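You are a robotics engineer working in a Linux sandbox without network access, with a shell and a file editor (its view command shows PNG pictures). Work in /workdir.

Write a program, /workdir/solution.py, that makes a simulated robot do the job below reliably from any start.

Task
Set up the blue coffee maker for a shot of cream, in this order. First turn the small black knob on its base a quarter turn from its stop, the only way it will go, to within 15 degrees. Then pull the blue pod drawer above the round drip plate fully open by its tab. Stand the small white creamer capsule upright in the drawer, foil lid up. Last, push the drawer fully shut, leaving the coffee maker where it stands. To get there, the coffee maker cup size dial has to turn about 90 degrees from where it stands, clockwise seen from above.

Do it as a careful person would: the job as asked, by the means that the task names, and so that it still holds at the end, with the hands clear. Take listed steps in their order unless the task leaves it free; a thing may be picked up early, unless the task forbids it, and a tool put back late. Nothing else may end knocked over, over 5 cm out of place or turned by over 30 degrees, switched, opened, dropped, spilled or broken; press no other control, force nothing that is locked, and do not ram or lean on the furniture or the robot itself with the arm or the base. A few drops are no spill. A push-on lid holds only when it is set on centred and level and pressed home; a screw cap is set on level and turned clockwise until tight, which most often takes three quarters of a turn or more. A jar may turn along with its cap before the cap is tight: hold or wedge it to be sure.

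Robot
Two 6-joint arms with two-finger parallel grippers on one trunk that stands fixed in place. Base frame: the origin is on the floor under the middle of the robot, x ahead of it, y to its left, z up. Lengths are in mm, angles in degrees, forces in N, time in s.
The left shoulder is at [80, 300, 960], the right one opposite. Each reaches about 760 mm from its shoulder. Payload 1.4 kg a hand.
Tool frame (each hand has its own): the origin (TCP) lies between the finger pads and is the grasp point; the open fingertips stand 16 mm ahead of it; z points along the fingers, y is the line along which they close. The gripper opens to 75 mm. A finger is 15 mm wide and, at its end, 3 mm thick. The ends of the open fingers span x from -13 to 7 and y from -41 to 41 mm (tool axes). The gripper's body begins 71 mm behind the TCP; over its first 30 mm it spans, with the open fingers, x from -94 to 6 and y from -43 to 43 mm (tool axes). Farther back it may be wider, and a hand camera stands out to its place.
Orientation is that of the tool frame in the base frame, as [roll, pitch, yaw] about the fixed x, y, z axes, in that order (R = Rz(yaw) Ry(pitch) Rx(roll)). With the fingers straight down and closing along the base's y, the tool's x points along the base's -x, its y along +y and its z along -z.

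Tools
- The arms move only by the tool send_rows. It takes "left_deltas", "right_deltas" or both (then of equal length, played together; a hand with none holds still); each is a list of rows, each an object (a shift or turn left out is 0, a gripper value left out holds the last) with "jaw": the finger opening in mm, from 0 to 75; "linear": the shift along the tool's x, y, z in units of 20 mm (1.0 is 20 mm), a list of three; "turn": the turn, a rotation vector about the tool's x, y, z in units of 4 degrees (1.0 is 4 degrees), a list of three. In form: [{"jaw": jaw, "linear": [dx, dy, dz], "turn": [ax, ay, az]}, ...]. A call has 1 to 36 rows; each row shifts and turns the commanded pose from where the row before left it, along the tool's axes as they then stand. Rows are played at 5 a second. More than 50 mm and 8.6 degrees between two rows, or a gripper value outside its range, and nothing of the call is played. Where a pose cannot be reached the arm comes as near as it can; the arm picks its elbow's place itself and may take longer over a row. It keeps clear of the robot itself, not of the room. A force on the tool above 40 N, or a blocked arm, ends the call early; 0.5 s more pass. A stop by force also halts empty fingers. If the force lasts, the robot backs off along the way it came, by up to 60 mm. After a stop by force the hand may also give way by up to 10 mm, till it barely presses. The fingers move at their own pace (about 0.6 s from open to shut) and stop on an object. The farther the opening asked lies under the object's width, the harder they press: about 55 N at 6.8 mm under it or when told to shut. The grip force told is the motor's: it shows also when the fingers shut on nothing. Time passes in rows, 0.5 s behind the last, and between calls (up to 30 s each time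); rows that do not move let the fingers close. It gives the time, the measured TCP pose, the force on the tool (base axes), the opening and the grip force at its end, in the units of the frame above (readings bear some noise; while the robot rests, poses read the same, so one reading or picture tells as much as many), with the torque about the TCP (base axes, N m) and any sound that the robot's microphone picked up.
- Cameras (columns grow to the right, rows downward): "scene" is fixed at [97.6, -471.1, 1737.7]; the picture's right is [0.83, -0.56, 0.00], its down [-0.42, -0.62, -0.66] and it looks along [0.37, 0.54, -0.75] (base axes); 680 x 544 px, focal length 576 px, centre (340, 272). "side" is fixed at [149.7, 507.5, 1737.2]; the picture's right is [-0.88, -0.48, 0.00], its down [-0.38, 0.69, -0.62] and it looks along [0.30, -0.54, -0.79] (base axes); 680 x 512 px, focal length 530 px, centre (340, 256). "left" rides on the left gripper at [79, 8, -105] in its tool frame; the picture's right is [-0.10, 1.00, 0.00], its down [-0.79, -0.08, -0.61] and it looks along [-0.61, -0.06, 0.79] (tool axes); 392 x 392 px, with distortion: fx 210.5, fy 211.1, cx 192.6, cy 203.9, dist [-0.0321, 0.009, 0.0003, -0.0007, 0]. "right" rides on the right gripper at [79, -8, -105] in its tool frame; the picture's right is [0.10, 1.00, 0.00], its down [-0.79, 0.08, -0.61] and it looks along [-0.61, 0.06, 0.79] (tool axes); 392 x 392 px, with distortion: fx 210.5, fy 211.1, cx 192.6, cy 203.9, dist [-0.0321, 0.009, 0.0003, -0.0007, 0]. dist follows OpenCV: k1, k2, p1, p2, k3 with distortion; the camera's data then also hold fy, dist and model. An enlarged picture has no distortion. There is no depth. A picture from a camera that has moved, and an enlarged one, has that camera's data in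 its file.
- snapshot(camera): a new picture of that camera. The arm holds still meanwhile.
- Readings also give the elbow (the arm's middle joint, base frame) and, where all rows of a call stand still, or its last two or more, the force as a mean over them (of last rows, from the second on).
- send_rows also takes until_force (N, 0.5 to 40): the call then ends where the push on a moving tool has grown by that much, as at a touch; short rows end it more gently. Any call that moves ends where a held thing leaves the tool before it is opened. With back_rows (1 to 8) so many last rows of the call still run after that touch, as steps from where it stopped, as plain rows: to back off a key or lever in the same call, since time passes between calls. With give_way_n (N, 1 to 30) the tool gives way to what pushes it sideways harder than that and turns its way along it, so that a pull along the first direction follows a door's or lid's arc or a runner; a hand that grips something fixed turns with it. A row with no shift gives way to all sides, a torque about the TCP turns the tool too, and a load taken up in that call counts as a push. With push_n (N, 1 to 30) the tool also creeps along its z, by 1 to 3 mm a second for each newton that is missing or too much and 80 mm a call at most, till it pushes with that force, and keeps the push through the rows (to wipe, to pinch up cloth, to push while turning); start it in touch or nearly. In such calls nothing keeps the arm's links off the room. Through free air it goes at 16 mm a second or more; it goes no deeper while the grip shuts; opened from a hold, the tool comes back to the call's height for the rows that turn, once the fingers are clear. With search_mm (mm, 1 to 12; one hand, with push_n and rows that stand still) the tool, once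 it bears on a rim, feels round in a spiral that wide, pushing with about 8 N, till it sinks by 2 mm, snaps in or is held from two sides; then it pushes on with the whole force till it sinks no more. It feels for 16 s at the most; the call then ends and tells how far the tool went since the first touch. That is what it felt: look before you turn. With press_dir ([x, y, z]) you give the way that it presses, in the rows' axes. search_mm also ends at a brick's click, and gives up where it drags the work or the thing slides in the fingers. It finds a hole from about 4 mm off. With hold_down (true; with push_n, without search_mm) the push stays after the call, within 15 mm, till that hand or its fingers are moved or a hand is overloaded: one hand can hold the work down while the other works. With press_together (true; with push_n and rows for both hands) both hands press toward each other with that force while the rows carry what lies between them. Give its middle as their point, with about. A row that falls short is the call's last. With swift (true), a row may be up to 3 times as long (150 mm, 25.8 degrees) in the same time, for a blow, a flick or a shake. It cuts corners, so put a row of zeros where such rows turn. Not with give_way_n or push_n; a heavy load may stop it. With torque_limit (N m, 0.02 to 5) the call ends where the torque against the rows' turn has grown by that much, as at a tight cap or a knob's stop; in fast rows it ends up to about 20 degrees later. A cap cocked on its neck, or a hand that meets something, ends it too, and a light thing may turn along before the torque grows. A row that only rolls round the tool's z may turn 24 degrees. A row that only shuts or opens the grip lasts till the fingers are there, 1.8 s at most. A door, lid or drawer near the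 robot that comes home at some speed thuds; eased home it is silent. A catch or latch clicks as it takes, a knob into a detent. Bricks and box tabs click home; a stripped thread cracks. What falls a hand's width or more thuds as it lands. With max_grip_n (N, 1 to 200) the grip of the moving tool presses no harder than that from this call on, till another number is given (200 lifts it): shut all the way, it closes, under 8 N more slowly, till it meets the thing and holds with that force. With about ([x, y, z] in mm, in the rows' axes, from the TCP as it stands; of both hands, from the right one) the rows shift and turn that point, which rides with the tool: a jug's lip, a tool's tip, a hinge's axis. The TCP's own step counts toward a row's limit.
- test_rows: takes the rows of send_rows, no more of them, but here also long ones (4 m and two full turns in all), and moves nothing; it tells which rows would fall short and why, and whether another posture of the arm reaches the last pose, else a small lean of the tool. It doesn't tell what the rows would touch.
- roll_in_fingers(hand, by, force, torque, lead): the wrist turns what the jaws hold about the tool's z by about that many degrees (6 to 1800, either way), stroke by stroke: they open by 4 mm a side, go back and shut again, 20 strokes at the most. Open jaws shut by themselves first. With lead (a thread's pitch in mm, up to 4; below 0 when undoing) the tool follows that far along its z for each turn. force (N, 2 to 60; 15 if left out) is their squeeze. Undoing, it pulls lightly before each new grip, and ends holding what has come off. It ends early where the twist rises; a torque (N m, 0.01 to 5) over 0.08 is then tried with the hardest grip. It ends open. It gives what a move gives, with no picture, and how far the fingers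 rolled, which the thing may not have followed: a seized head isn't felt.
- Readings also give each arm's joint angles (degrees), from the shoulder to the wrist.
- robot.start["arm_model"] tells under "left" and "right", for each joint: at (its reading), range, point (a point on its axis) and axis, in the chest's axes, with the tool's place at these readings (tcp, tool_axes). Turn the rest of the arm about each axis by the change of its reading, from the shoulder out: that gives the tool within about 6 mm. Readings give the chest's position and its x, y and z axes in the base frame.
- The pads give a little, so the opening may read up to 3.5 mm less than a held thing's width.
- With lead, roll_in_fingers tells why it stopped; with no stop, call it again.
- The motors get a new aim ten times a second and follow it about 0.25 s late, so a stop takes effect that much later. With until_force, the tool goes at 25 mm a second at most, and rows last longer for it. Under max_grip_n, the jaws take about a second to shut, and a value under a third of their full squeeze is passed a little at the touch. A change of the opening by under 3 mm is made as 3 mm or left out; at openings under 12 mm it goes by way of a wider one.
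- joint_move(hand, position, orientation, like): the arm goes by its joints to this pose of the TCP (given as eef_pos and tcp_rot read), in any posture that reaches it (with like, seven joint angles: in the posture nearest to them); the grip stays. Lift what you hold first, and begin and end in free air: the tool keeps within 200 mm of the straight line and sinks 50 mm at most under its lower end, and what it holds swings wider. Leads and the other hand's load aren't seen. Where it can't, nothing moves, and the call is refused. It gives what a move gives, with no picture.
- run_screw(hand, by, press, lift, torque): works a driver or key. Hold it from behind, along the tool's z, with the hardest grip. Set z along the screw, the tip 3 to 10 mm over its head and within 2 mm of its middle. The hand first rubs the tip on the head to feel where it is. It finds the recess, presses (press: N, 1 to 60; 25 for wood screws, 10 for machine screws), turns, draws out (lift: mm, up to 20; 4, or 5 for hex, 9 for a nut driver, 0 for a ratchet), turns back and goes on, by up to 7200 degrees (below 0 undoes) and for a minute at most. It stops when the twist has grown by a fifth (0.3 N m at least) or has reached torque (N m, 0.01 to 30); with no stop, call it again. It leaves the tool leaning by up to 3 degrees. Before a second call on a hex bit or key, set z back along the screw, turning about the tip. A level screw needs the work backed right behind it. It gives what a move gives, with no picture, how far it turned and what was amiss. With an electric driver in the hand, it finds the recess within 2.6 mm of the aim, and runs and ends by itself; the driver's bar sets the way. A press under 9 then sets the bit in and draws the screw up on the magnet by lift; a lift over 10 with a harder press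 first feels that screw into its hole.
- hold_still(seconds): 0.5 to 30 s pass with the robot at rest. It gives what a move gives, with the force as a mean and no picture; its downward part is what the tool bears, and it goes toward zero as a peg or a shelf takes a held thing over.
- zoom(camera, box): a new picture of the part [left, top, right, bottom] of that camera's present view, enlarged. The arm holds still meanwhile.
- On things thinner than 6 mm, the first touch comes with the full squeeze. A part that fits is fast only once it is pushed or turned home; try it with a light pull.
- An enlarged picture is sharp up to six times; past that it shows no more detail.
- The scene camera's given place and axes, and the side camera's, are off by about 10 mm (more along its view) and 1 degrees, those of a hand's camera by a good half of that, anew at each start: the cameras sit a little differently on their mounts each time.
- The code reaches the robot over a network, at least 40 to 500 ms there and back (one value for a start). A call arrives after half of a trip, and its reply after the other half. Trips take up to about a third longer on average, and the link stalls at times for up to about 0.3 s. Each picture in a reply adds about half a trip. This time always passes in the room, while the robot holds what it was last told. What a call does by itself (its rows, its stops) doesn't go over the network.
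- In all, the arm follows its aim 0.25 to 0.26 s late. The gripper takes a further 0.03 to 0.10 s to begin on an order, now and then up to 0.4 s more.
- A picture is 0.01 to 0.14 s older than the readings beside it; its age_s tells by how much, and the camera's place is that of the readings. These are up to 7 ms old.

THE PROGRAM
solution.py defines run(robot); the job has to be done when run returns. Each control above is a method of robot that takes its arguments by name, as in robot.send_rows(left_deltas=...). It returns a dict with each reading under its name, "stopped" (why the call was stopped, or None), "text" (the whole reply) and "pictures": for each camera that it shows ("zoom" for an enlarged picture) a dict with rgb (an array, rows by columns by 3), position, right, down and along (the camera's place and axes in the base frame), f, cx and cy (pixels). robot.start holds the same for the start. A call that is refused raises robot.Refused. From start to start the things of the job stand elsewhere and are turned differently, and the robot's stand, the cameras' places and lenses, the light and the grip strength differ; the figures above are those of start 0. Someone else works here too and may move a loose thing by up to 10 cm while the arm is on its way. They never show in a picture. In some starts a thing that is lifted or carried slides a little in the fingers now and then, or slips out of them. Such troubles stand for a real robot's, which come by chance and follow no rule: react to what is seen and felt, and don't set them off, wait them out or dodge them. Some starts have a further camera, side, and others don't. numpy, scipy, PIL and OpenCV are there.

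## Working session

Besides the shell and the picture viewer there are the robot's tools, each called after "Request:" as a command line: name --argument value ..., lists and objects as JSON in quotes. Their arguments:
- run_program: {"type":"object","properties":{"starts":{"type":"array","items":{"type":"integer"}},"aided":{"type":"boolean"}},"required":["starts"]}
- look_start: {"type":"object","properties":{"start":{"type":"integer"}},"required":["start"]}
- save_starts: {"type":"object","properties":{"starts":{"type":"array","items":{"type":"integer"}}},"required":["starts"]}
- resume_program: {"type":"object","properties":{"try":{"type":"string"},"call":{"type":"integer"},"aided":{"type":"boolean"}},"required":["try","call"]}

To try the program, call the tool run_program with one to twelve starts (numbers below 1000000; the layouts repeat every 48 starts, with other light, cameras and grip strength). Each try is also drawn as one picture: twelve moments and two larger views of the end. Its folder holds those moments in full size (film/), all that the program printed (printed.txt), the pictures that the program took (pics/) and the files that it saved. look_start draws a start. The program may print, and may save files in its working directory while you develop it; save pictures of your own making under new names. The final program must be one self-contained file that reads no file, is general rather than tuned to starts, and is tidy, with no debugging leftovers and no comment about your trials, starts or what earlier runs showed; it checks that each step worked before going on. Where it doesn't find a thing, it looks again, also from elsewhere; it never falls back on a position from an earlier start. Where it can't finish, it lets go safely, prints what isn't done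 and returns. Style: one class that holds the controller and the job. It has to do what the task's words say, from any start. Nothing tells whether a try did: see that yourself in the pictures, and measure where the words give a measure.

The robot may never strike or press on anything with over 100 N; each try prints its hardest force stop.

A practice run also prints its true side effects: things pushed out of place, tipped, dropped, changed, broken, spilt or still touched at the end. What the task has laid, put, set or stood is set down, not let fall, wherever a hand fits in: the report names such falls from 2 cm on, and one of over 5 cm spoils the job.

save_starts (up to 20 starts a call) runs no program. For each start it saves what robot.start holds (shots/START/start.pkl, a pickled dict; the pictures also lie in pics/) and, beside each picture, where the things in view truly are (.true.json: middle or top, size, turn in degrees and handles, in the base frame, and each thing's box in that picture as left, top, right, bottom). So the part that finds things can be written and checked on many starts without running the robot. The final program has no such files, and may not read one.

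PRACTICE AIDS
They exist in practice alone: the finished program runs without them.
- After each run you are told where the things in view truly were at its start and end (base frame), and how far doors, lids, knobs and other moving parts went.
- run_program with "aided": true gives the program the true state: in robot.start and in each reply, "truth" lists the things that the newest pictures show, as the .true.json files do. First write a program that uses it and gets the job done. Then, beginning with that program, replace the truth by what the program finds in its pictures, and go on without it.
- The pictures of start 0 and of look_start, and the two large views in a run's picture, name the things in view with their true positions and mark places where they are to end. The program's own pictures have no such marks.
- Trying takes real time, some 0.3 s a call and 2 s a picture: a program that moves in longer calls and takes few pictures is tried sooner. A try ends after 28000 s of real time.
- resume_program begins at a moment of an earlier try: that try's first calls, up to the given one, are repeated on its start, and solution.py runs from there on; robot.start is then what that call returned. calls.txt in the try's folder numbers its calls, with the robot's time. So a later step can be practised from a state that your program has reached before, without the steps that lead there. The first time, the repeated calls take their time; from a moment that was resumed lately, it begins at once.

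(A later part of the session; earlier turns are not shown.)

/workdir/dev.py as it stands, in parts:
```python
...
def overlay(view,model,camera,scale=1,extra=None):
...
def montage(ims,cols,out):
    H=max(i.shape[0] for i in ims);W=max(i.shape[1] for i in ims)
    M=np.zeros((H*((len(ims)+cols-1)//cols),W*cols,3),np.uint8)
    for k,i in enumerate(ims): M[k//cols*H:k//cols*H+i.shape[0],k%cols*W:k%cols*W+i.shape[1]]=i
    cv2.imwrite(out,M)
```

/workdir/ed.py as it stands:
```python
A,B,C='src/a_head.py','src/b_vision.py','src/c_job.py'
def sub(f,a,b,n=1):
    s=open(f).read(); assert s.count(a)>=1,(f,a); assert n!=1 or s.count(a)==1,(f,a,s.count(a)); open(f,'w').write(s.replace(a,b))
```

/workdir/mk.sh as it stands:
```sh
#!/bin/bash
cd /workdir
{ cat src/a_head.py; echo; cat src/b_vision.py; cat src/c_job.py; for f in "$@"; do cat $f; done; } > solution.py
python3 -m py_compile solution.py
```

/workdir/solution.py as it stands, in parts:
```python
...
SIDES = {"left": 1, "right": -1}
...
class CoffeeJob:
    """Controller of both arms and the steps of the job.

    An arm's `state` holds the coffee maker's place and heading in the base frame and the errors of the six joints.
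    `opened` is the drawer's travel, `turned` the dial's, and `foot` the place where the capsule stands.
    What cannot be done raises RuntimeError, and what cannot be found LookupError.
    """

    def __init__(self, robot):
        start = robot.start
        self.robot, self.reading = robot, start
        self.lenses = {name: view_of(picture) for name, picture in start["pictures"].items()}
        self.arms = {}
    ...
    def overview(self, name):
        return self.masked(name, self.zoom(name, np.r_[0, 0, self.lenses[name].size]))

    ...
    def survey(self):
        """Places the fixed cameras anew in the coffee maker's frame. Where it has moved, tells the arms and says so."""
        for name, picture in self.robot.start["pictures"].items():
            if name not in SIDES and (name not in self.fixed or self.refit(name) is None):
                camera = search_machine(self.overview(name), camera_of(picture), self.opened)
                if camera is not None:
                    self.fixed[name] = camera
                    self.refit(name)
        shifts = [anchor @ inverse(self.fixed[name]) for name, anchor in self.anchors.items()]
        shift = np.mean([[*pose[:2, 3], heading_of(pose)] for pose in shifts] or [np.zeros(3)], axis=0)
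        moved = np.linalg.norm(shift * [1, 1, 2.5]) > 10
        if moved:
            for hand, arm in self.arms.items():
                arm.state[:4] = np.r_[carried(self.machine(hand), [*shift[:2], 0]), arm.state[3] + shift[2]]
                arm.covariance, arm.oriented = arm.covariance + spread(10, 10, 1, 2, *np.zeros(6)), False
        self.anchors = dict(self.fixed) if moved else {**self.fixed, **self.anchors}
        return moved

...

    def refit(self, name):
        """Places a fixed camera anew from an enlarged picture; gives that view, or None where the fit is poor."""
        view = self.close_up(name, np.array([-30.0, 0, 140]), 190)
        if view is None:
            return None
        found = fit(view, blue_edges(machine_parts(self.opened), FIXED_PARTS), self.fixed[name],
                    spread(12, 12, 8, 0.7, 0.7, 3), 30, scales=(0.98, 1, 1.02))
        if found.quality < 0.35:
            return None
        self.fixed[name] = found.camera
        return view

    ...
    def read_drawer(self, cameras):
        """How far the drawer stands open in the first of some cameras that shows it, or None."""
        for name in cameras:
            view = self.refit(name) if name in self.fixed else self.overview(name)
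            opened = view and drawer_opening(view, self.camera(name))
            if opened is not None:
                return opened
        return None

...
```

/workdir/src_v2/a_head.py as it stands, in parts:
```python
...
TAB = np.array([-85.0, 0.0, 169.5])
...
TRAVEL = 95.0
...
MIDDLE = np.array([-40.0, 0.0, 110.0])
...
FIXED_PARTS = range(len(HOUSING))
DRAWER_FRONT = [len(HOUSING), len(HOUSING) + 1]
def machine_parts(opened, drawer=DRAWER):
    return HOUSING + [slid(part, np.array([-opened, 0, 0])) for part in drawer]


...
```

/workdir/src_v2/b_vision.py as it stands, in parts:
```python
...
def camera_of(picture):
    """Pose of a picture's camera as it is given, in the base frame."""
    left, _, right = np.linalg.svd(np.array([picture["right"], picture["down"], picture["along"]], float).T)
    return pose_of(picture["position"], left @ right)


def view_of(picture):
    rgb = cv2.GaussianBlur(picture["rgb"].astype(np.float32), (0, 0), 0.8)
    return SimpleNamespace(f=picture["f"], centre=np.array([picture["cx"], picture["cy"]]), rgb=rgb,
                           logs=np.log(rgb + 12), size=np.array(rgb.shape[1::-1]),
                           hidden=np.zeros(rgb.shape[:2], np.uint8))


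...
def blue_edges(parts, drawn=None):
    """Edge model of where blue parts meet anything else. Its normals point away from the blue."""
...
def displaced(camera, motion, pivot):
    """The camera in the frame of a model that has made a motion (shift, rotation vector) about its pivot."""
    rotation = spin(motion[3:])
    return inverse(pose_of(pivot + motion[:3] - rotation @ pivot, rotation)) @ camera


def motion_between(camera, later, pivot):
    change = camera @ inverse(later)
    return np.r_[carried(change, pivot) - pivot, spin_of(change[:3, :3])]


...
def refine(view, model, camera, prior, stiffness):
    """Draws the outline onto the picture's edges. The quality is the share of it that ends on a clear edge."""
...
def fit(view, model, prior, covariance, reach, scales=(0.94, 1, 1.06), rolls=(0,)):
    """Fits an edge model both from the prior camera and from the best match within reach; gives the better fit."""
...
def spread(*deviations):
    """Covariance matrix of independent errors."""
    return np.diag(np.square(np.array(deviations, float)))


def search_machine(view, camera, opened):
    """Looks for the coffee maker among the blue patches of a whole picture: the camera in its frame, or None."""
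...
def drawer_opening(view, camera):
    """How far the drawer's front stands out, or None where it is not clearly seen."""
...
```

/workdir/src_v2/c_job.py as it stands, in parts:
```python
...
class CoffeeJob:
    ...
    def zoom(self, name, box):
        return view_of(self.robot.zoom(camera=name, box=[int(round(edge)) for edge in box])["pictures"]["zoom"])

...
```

View /workdir/m.png

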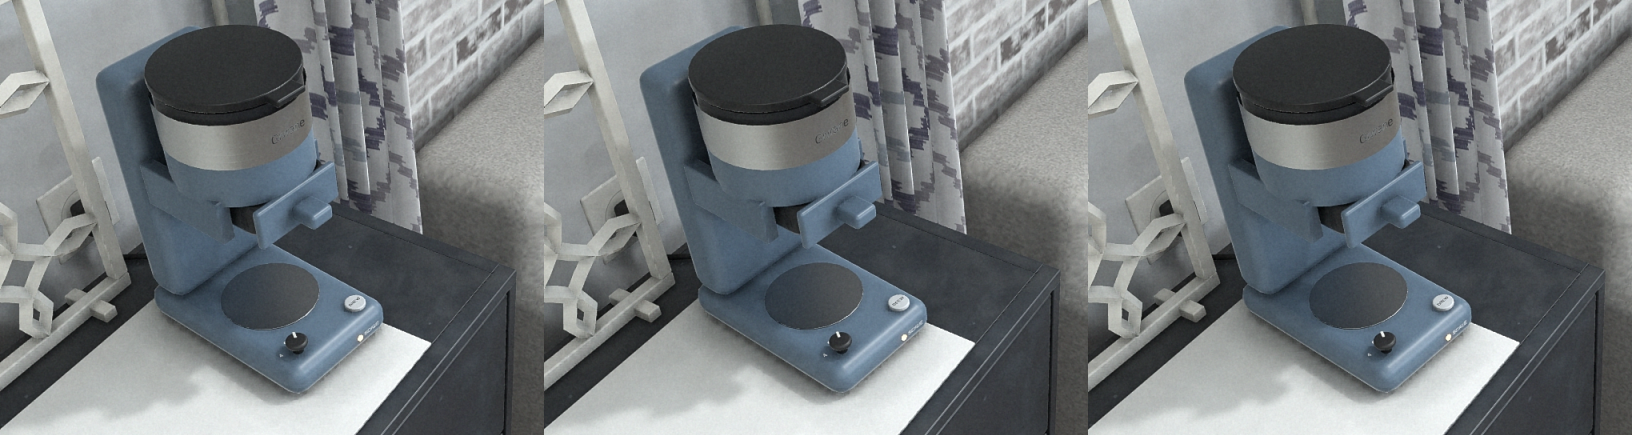

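```bash
cd /workdir && cat > t33.py <<'EOF'
exec(open('dev.py').read())
P='runs/031_start775/pics/'
def load(n):
    j=json.load(open(P+n+'.json')); j['rgb']=np.ascontiguousarray(cv2.imread(P+n+'.png')[...,::-1]); return j
ims=[]
cams={}
for name in ('scene','side'):
    p=load('000_'+name); cams[name]=(p['position'],search_machine(view_of(p),camera_of(p),0))
for n in ('191','192','193','209','210','211','226','227','228'):
    p=load(n+'_zoom'); v=view_of(p)
    name=min(cams,key=lambda k:np.linalg.norm(np.array(cams[k][0])-p['position']))
    cam=cams[name][1]
    for _ in range(2):
        f=fit(v,blue_edges(machine_parts(0),FIXED_PARTS),cam,spread(12,12,8,.7,.7,3),30,scales=(.98,1,1.02)); cam=f.camera
    o=drawer_opening(v,cam)
    print(n,name,'q%.2f'%f.quality,cam[:3,3],'open',o)
    if n in ('193','211','228'): ims.append(overlay(v,blue_edges(machine_parts(0)),cam,2)[330:680,500:900])
montage(ims,3,'m.png')
EOF
python3 t33.py
```

```text
191 scene q0.67 [-583.   433.5  677. ] open 0.021582955773634005
192 side q0.75 [-513.6 -650.   676.9] open 0.030965008938205862
193 scene q0.66 [-583.   433.4  677.1] open 0.2215433110512688
209 scene q0.66 [-583.2  433.8  676.8] open 0.036424254597601013
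210 side q0.75 [-514.1 -649.5  676.8] open -0.04204024647391691
211 scene q0.68 [-583.6  433.7  677.1] open -0.03404327358595083
226 scene q0.66 [-584.4  433.   677.3] open 0.10985060868959362
227 side q0.75 [-514.5 -649.7  676.9] open 0.2530502542931057
228 scene q0.66 [-584.2  433.5  676.8] open -0.10289869443474231
```

View /workdir/m.png

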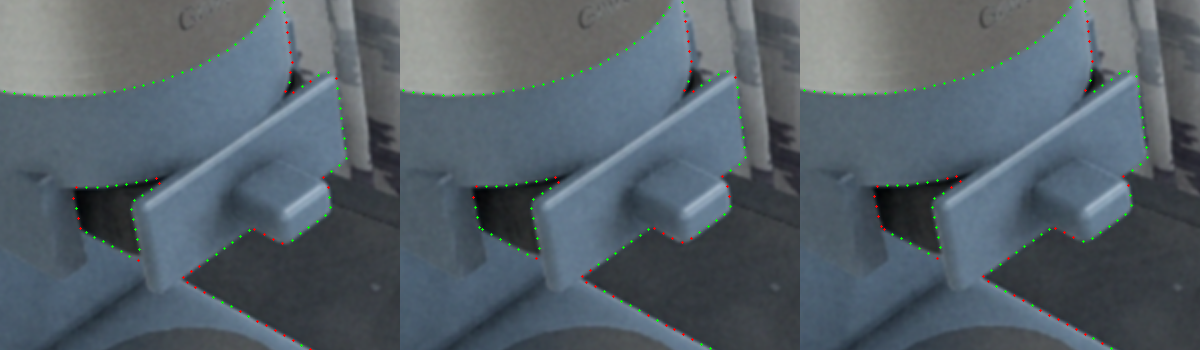

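```bash
cd /workdir && cat >> t33.py <<'EOF'
stiff=np.linalg.inv(spread(8, 1.5, 1.5, 0.3, 0.3, 0.3))
rng=np.random.default_rng(0)
for n in ('193','211'):
    p=load(n+'_zoom'); v=view_of(p); cam=cams['scene'][1]
    res=[]
    for k in range(14):
        c=displaced(cam,rng.normal(size=6)*[.5,.5,.5,.05,.05,.1],MIDDLE)
        f=fit(v,blue_edges(machine_parts(k%3),FIXED_PARTS),c,spread(12,12,8,.7,.7,3),30,scales=(.98,1,1.02))
        res.append(drawer_opening(v,f.camera))
    print(n,np.array(res,float))
    for opened in np.linspace(0,TRAVEL,13)[:5]:
        g=refine(v,blue_edges(machine_parts(opened),DRAWER_FRONT),f.camera,f.camera,stiff)
        m=motion_between(f.camera,g.camera,TAB-[opened,0,0])
        print('  %.1f q%.2f n%d score %.1f -> %.1f'%(opened,g.quality,g.count,g.quality*g.count,opened-m[0]),m)
EOF
python3 t33.py | tail -12
```

```text
193 [-0.1 -0.1  0.   0.  -0.1  0.1 -0.1  0.2  0.1  0.2  0.2  0.2  0.2 -0.1]
  0.0 q0.67 n47 score 31.4 -> -0.1 [ 0.1  0.1 -0.1 -0.  -0.   0. ]
  7.9 q0.51 n62 score 31.3 -> 0.0 [ 7.9  0.3  0.  -0.   0.   0. ]
  15.8 q0.49 n62 score 30.5 -> 0.2 [15.6  0.4  0.2 -0.   0.   0. ]
  23.8 q0.00 n64 score 0.3 -> 22.7 [ 1.  0.  0. -0.  0. -0.]
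  31.7 q0.02 n64 score 1.3 -> 36.2 [-4.6 -0.1 -0.1  0.  -0.  -0. ]
211 [-0. -0. -0. -0. -0. -0. -0. -0. -0. -0. -0. -0. -0. -0.]
  0.0 q0.70 n47 score 32.8 -> -0.0 [ 0.   0.1 -0.2  0.  -0.   0. ]
  7.9 q0.53 n62 score 32.7 -> 0.1 [ 7.8  0.3 -0.  -0.   0.   0. ]
  15.8 q0.20 n62 score 12.6 -> 7.3 [ 8.5  0.2  0.2 -0.   0.  -0. ]
  23.8 q0.00 n64 score 0.0 -> 23.7 [ 0.  0.  0. -0.  0. -0.]
  31.7 q0.01 n64 score 0.6 -> 35.4 [-3.8 -0.1 -0.   0.  -0.   0. ]
```

```bash
cd /workdir && cat > t34.py <<'EOF'
exec(open('dev.py').read())
import re
P=sys.argv[1]+'/pics/'
def load(n):
    j=json.load(open(P+n+'.json')); j['rgb']=np.ascontiguousarray(cv2.imread(P+n+'.png')[...,::-1]); return j
names=sorted(f.split('/')[-1][:-4] for f in glob.glob(P+'*zoom.png'))
p0=load('000_scene'); cam=None; opened=0
for n in names:
    p=load(n)
    if np.linalg.norm(np.array(p['position'])-p0['position'])>1: continue
    v=view_of(p); k=p['f']/p0['f']
    if cam is None:
        cam=search_machine(v,camera_of(p0),0); print(n,'search',cam[:3,3]); continue
    if not 2<k<3.6: print(n,'skip %.1f'%k); continue
    f=fit(v,blue_edges(machine_parts(opened),FIXED_PARTS),cam,spread(12,12,8,.7,.7,3),30,scales=(.98,1,1.02)); cam=f.camera
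    o=drawer_opening(v,cam)
    if o is not None: opened=np.clip(o,0,95)
    print(n,'%.2f'%k,'q%.2f'%f.quality,cam[:3,3],'open',o and round(o,1))
EOF
python3 t34.py runs/031_start775
```

```text
001_zoom search [-583.   437.8  678.8]
002_zoom 2.20 q0.66 [-581.9  435.   677.1] open -0.2
006_zoom 2.20 q0.68 [-581.9  434.6  677.5] open 0.2
008_zoom skip 7.0
059_zoom 2.20 q0.68 [-581.6  435.4  677.5] open 0.2
061_zoom skip 7.0
064_zoom 2.20 q0.67 [-581.8  435.2  677.4] open 0.2
066_zoom skip 1.0
067_zoom skip 7.0
103_zoom 2.20 q0.66 [-581.5  435.1  677.4] open 0.1
105_zoom skip 1.0
106_zoom skip 7.1
107_zoom 2.19 q0.67 [-581.9  435.1  677.6] open -0.2
110_zoom 2.19 q0.67 [-581.7  435.1  677.4] open 0.1
132_zoom 2.19 q0.65 [-583.9  435.6  674.9] open 95.7
134_zoom 2.19 q0.69 [-595.6  447.8  673.6] open 98.3
135_zoom 2.23 q0.67 [-597.5  448.   672.2] open 98.6
137_zoom skip 3.7
138_zoom skip 1.0
139_zoom skip 7.1
141_zoom 2.23 q0.70 [-597.6  445.9  673.4] open 98.6
159_zoom 2.23 q0.70 [-596.5  446.2  674.1] open 98.4
171_zoom 2.23 q0.68 [-597.3  447.9  672.6] open 98.5
173_zoom skip 3.7
174_zoom skip 7.0
175_zoom 2.23 q0.69 [-597.6  447.7  672.2] open 98.5
177_zoom 2.23 q0.69 [-597.7  447.4  672.4] open 98.6
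191_zoom 2.23 q0.62 [-598.1  448.   672. ] open 1.7
193_zoom 2.23 q0.63 [-597.1  449.   672.4] open 1.6
209_zoom 2.23 q0.63 [-597.6  449.2  672. ] open 1.6
211_zoom 2.23 q0.63 [-597.9  448.7  672.2] open 1.2
226_zoom 2.23 q0.62 [-599.   448.8  672.3] open 1.2
228_zoom 2.23 q0.63 [-598.5  449.2  672.2] open 1.2
```

```bash
cd /workdir && nproc && cat > t35.py <<'EOF'
exec(open('dev.py').read())
from multiprocessing import Pool
cv2.setNumThreads(1)
def one(d):
    P=d+'/pics/'
    def load(n):
        j=json.load(open(P+n+'.json')); j['rgb']=np.ascontiguousarray(cv2.imread(P+n+'.png')[...,::-1]); return j
    names=sorted(f.split('/')[-1][:-4] for f in glob.glob(P+'*zoom.png')); out={}
    for cname in ('scene','side'):
        if not glob.glob(P+'000_%s.png'%cname): continue
        p0=load('000_'+cname); cam=anchor=None; rows=[]; opened=0
        for n in names:
            j=json.load(open(P+n+'.json'))
            if np.linalg.norm(np.array(j['position'])-p0['position'])>1: continue
            k=j['f']/p0['f']
            if cam is None:
                cam=search_machine(view_of(load(n)),camera_of(p0),0); continue
            want=p0['rgb'].shape[0]/(2*190*p0['f']/((np.array([-30,0,140])-cam[:3,3])@cam[:3,2]))
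            if abs(k/want-1)>0.15: continue
            v=view_of(load(n))
            o=drawer_opening(v,cam)
            if o is not None: opened=95 if o>50 else 0
            model=blue_edges(machine_parts(opened),FIXED_PARTS)
            a=fit(v,model,cam,spread(12,12,8,.7,.7,3),30,scales=(.98,1,1.02))
            if a.quality<0.35: continue
            cam=a.camera
            if anchor is None: anchor=cam
            b=fit(v,model,anchor,spread(12,12,8,.7,.7,3),30,scales=(.98,1,1.02))
            c=fit(v,model,anchor,spread(12,12,8,.15,.15,.5),30,scales=(.98,1,1.02))
            r=[drawer_opening(v,x.camera) for x in (a,b,c)]
            rows.append([opened]+[np.nan if x is None else x-opened for x in r]+[a.quality,b.quality,c.quality])
        out[cname]=np.array(rows)
    return d,out
if __name__=='__main__':
    ds=sorted(glob.glob('runs/024_*')+glob.glob('runs/030_*')+glob.glob('runs/031_*'))
    with Pool(4) as p: R=p.map(one,ds,1)
    pickle.dump(R,open('t35.pkl','wb'))
    for op in (0,95):
        A=np.vstack([r[r[:,0]==op] for d,o in R for r in o.values() if len(r)])
        print('opened',op,len(A))
        for i,t in enumerate(('chain','anchor','anchor tight')):
            e=A[:,1+i]; print(' ',t,'nan',np.isnan(e).sum(),'pct',np.nanpercentile(e,[0,1,5,50,95,99,100]),'q %.3f'%A[:,4+i].mean())
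    for d,o in R:
        for c,r in o.items():
            if len(r) and np.nanmax(np.abs(r[:,1:4]))>1.2: print(d,c,[ (op,np.nanmin(r[r[:,0]==op,1:4],0),np.nanmax(r[r[:,0]==op,1:4],0)) for op in (0,95) if (r[:,0]==op).any()])
EOF
OMP_NUM_THREADS=1 OPENBLAS_NUM_THREADS=1 timeout 570 python3 t35.py 2>&1 | sed 's/array//g' | tail -40
```

```text
2
```

```bash
cd /workdir && sed -i 's/Pool(4)/Pool(2)/' t35.py && OMP_NUM_THREADS=1 OPENBLAS_NUM_THREADS=1 python3 t35.py 2>&1 | sed 's/array//g' | tail -40
```

```text
Still running in the background as job /tmp/bash_jobs.1000/2e5eed42e5b2 (pid 7874).
```

```bash
cat /tmp/bash_jobs.1000/2e5eed42e5b2/stdout | cut -c1-220
```

```text
/workdir/t35.py:45: RuntimeWarning: All-NaN slice encountered
  if len(r) and np.nanmax(np.abs(r[:,1:4]))>1.2: print(d,c,[ (op,np.nanmin(r[r[:,0]==op,1:4],0),np.nanmax(r[r[:,0]==op,1:4],0)) for op in (0,95) if (r[:,0]==op).any()])
opened 0 541
  chain nan 61 pct [-0.5 -0.4 -0.2  0.   0.8  1.6  1.7] q 0.687
  anchor nan 64 pct [-0.6 -0.4 -0.2  0.   0.8  0.9  1.2] q 0.688
  anchor tight nan 63 pct [-0.5 -0.4 -0.3  0.   0.8  0.9  1.2] q 0.688
opened 95 456
  chain nan 19 pct [-94.1  -2.   -0.6   0.3   3.1   3.5   3.6] q 0.697
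  anchor nan 17 pct [-94.8  -2.   -0.6   0.3   2.9   3.1   3.3] q 0.698
  anchor tight nan 17 pct [-95.1  -2.   -0.5   0.4   2.7   2.9   3. ] q 0.698
runs/024_start1234 side [(0, ([nan, nan, 0.5]), ([nan, nan, 0.5])), (95, ([1.9, 1.9, 2. ]), ([2.2, 2.2, 2.2]))]
runs/024_start40 scene [(0, ([0.5, 0.5, 0.5]), ([0.8, 0.8, 0.8])), (95, ([2.3, 2.3, 2.3]), ([2.8, 2.8, 2.8]))]
runs/024_start42 scene [(0, ([0.2, 0.2, nan]), ([0.2, 0.2, nan])), (95, ([  2.7, -94.6,   2.8]), ([2.9, 2.9, 3. ]))]
runs/024_start46 scene [(0, ([0.2, 0.2, 0.2]), ([0.2, 0.2, 0.2])), (95, ([2.6, 2.6, 2.7]), ([2.9, 2.9, 2.9]))]
runs/024_start5021 scene [(0, ([nan, nan, nan]), ([nan, nan, nan])), (95, ([  3.1,   0.7, -95. ]), ([3.5, 3.1, 0.6]))]
runs/024_start888001 side [(0, ([0.8, 0.8, 0.8]), ([0.9, 1. , 1. ])), (95, ([2.3, 2.3, 2.4]), ([2.4, 2.4, 2.5]))]
runs/030_start2048 scene [(0, ([0.2, nan, nan]), ([0.2, nan, nan])), (95, ([  2.9, -94.8,   0.5]), ([3.6, 3.3, 0.8]))]
runs/030_start300 scene [(0, ([-0.2, -0.2, -0.1]), ([0.9, 0.1, 0.1])), (95, ([-93.9, -93.9, -95.1]), ([3.3, 3. , 0.8]))]
runs/030_start301 side [(0, ([0.6, 0.8, 0.6]), ([1.2, 1.2, 1.2])), (95, ([  2.2,   2.4, -94. ]), ([3., 3., 3.]))]
runs/030_start65000 side [(0, ([0.3, 0.1, 0.1]), ([1.6, 0.4, 0.4])), (95, ([2.7, 2.6, 0.4]), ([2.9, 2.7, 0.6]))]
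runs/030_start777 scene [(0, ([-0.,  0., -0.]), ([1. , 0.6, 0.1])), (95, ([ 1.9,  1.7, -0.1]), ([2.4, 2.1, 0.2]))]
runs/031_start1074 scene [(0, ([0., 0., 0.]), ([0.4, 0.4, 0.5])), (95, ([-2. , -1.9, -1.9]), ([0.1, 0.1, 0.1]))]
runs/031_start1074 side [(0, ([-0.1, -0. , -0. ]), ([-0.,  0., -0.])), (95, ([-2.1, -2.1, -2. ]), ([-0.1, -0.1, -0.1]))]
runs/031_start480 scene [(0, ([0.8, 0.8, 0.7]), ([0.8, 0.9, 0.9])), (95, ([-94.1, -94. , -94.1]), ([2.7, 2.7, 2.5]))]
runs/031_start530 side [(0, ([0.5, 0.6, 0.6]), ([0.8, 0.8, 0.9])), (95, ([2. , 2. , 1.9]), ([2.3, 2.2, 2.2]))]
runs/031_start579 scene [(0, ([-0.4, -0.3, -0.3]), ([-0.2, -0.2, -0.2])), (95, ([-1.5, -1.5, -1.6]), ([-0.3, -0.2, -0.3]))]
runs/031_start579 side [(0, ([-0.2, -0.6, -0.5]), ([0., 0., 0.])), (95, ([-1.2, -1.2, -1.1]), ([-0., -0.,  0.]))]
runs/031_start677 side [(0, ([0.2, 0.3, 0.2]), ([0.3, 0.3, 0.3])), (95, ([2.6, 2.5, 2.5]), ([2.6, 2.6, 2.6]))]
runs/031_start726 scene [(0, ([0.4, 0.5, 0.7]), ([1. , 1. , 0.9])), (95, ([1.3, 1.3, 1.5]), ([2.7, 2.7, 2.8]))]
runs/031_start775 scene [(0, ([-0.2, -0.2, -0.1]), ([1.7, 0.2, 0.2])), (95, ([0.4, 0.4, 0.3]), ([3.6, 3.3, 0.5]))]
runs/031_start879 scene [(0, ([0.3, 0.3, 0.3]), ([0.4, 0.3, 0.3])), (95, ([1.8, 1.9, 1.9]), ([2.3, 2.3, 2.3]))]
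runs/031_start928 side [(0, ([0.3, 0.3, nan]), ([0.3, 0.3, nan])), (95, ([2.5, 2.5, 2.6]), ([2.8, 2.8, 3. ]))]
```

```bash
cd /workdir && cat > e1.py <<'EOF'
exec(open('ed.py').read())
sub(C, 'if name not in SIDES and (name not in self.fixed or self.refit(name) is None):', 'if name not in SIDES and (name not in self.fixed or self.refit(name, self.anchors[name]) is None):')
sub(C, '''                    self.fixed[name] = camera
                    self.refit(name)
''', '''                    self.fixed[name] = camera
                    self.refit(name, camera)
''')
sub(C, '''    def refit(self, name):
        """Places a fixed camera anew from an enlarged picture; gives that view, or None where the fit is poor."""''',
'''    def refit(self, name, prior):
        """Places a fixed camera anew, near a prior pose; gives the enlarged view, or None where the fit is poor."""''')
sub(C, 'FIXED_PARTS), self.fixed[name],\n', 'FIXED_PARTS), prior,\n')
sub(C, 'view = self.refit(name) if name in self.fixed else self.overview(name)', 'view = self.refit(name, self.anchors[name]) if name in self.fixed else self.overview(name)')
sub(C, '''    `opened` is the drawer's travel,''', '''    `fixed` holds the fixed cameras' latest poses, and `anchors` those from when the coffee maker was first found there.
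    `opened` is the drawer's travel,''')
EOF
python3 e1.py && ./mk.sh && awk 'length>120{print FILENAME": "FNR": "length}' solution.py; diff solution_v2.py solution.py; grep -n "refit(" src/y_*.py src/z_debug.py
```

```text
645a646
>     `fixed` holds the fixed cameras' latest poses, and `anchors` those from when the coffee maker was first found there.
905c906
<             if name not in SIDES and (name not in self.fixed or self.refit(name) is None):
---
>             if name not in SIDES and (name not in self.fixed or self.refit(name, self.anchors[name]) is None):
909c910
<                     self.refit(name)
---
>                     self.refit(name, camera)
936,937c937,938
<     def refit(self, name):
<         """Places a fixed camera anew from an enlarged picture; gives that view, or None where the fit is poor."""
---
>     def refit(self, name, prior):
>         """Places a fixed camera anew, near a prior pose; gives the enlarged view, or None where the fit is poor."""
941c942
<         found = fit(view, blue_edges(machine_parts(self.opened), FIXED_PARTS), self.fixed[name],
---
>         found = fit(view, blue_edges(machine_parts(self.opened), FIXED_PARTS), prior,
1018c1019
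<             view = self.refit(name) if name in self.fixed else self.overview(name)
---
>             view = self.refit(name, self.anchors[name]) if name in self.fixed else self.overview(name)
```

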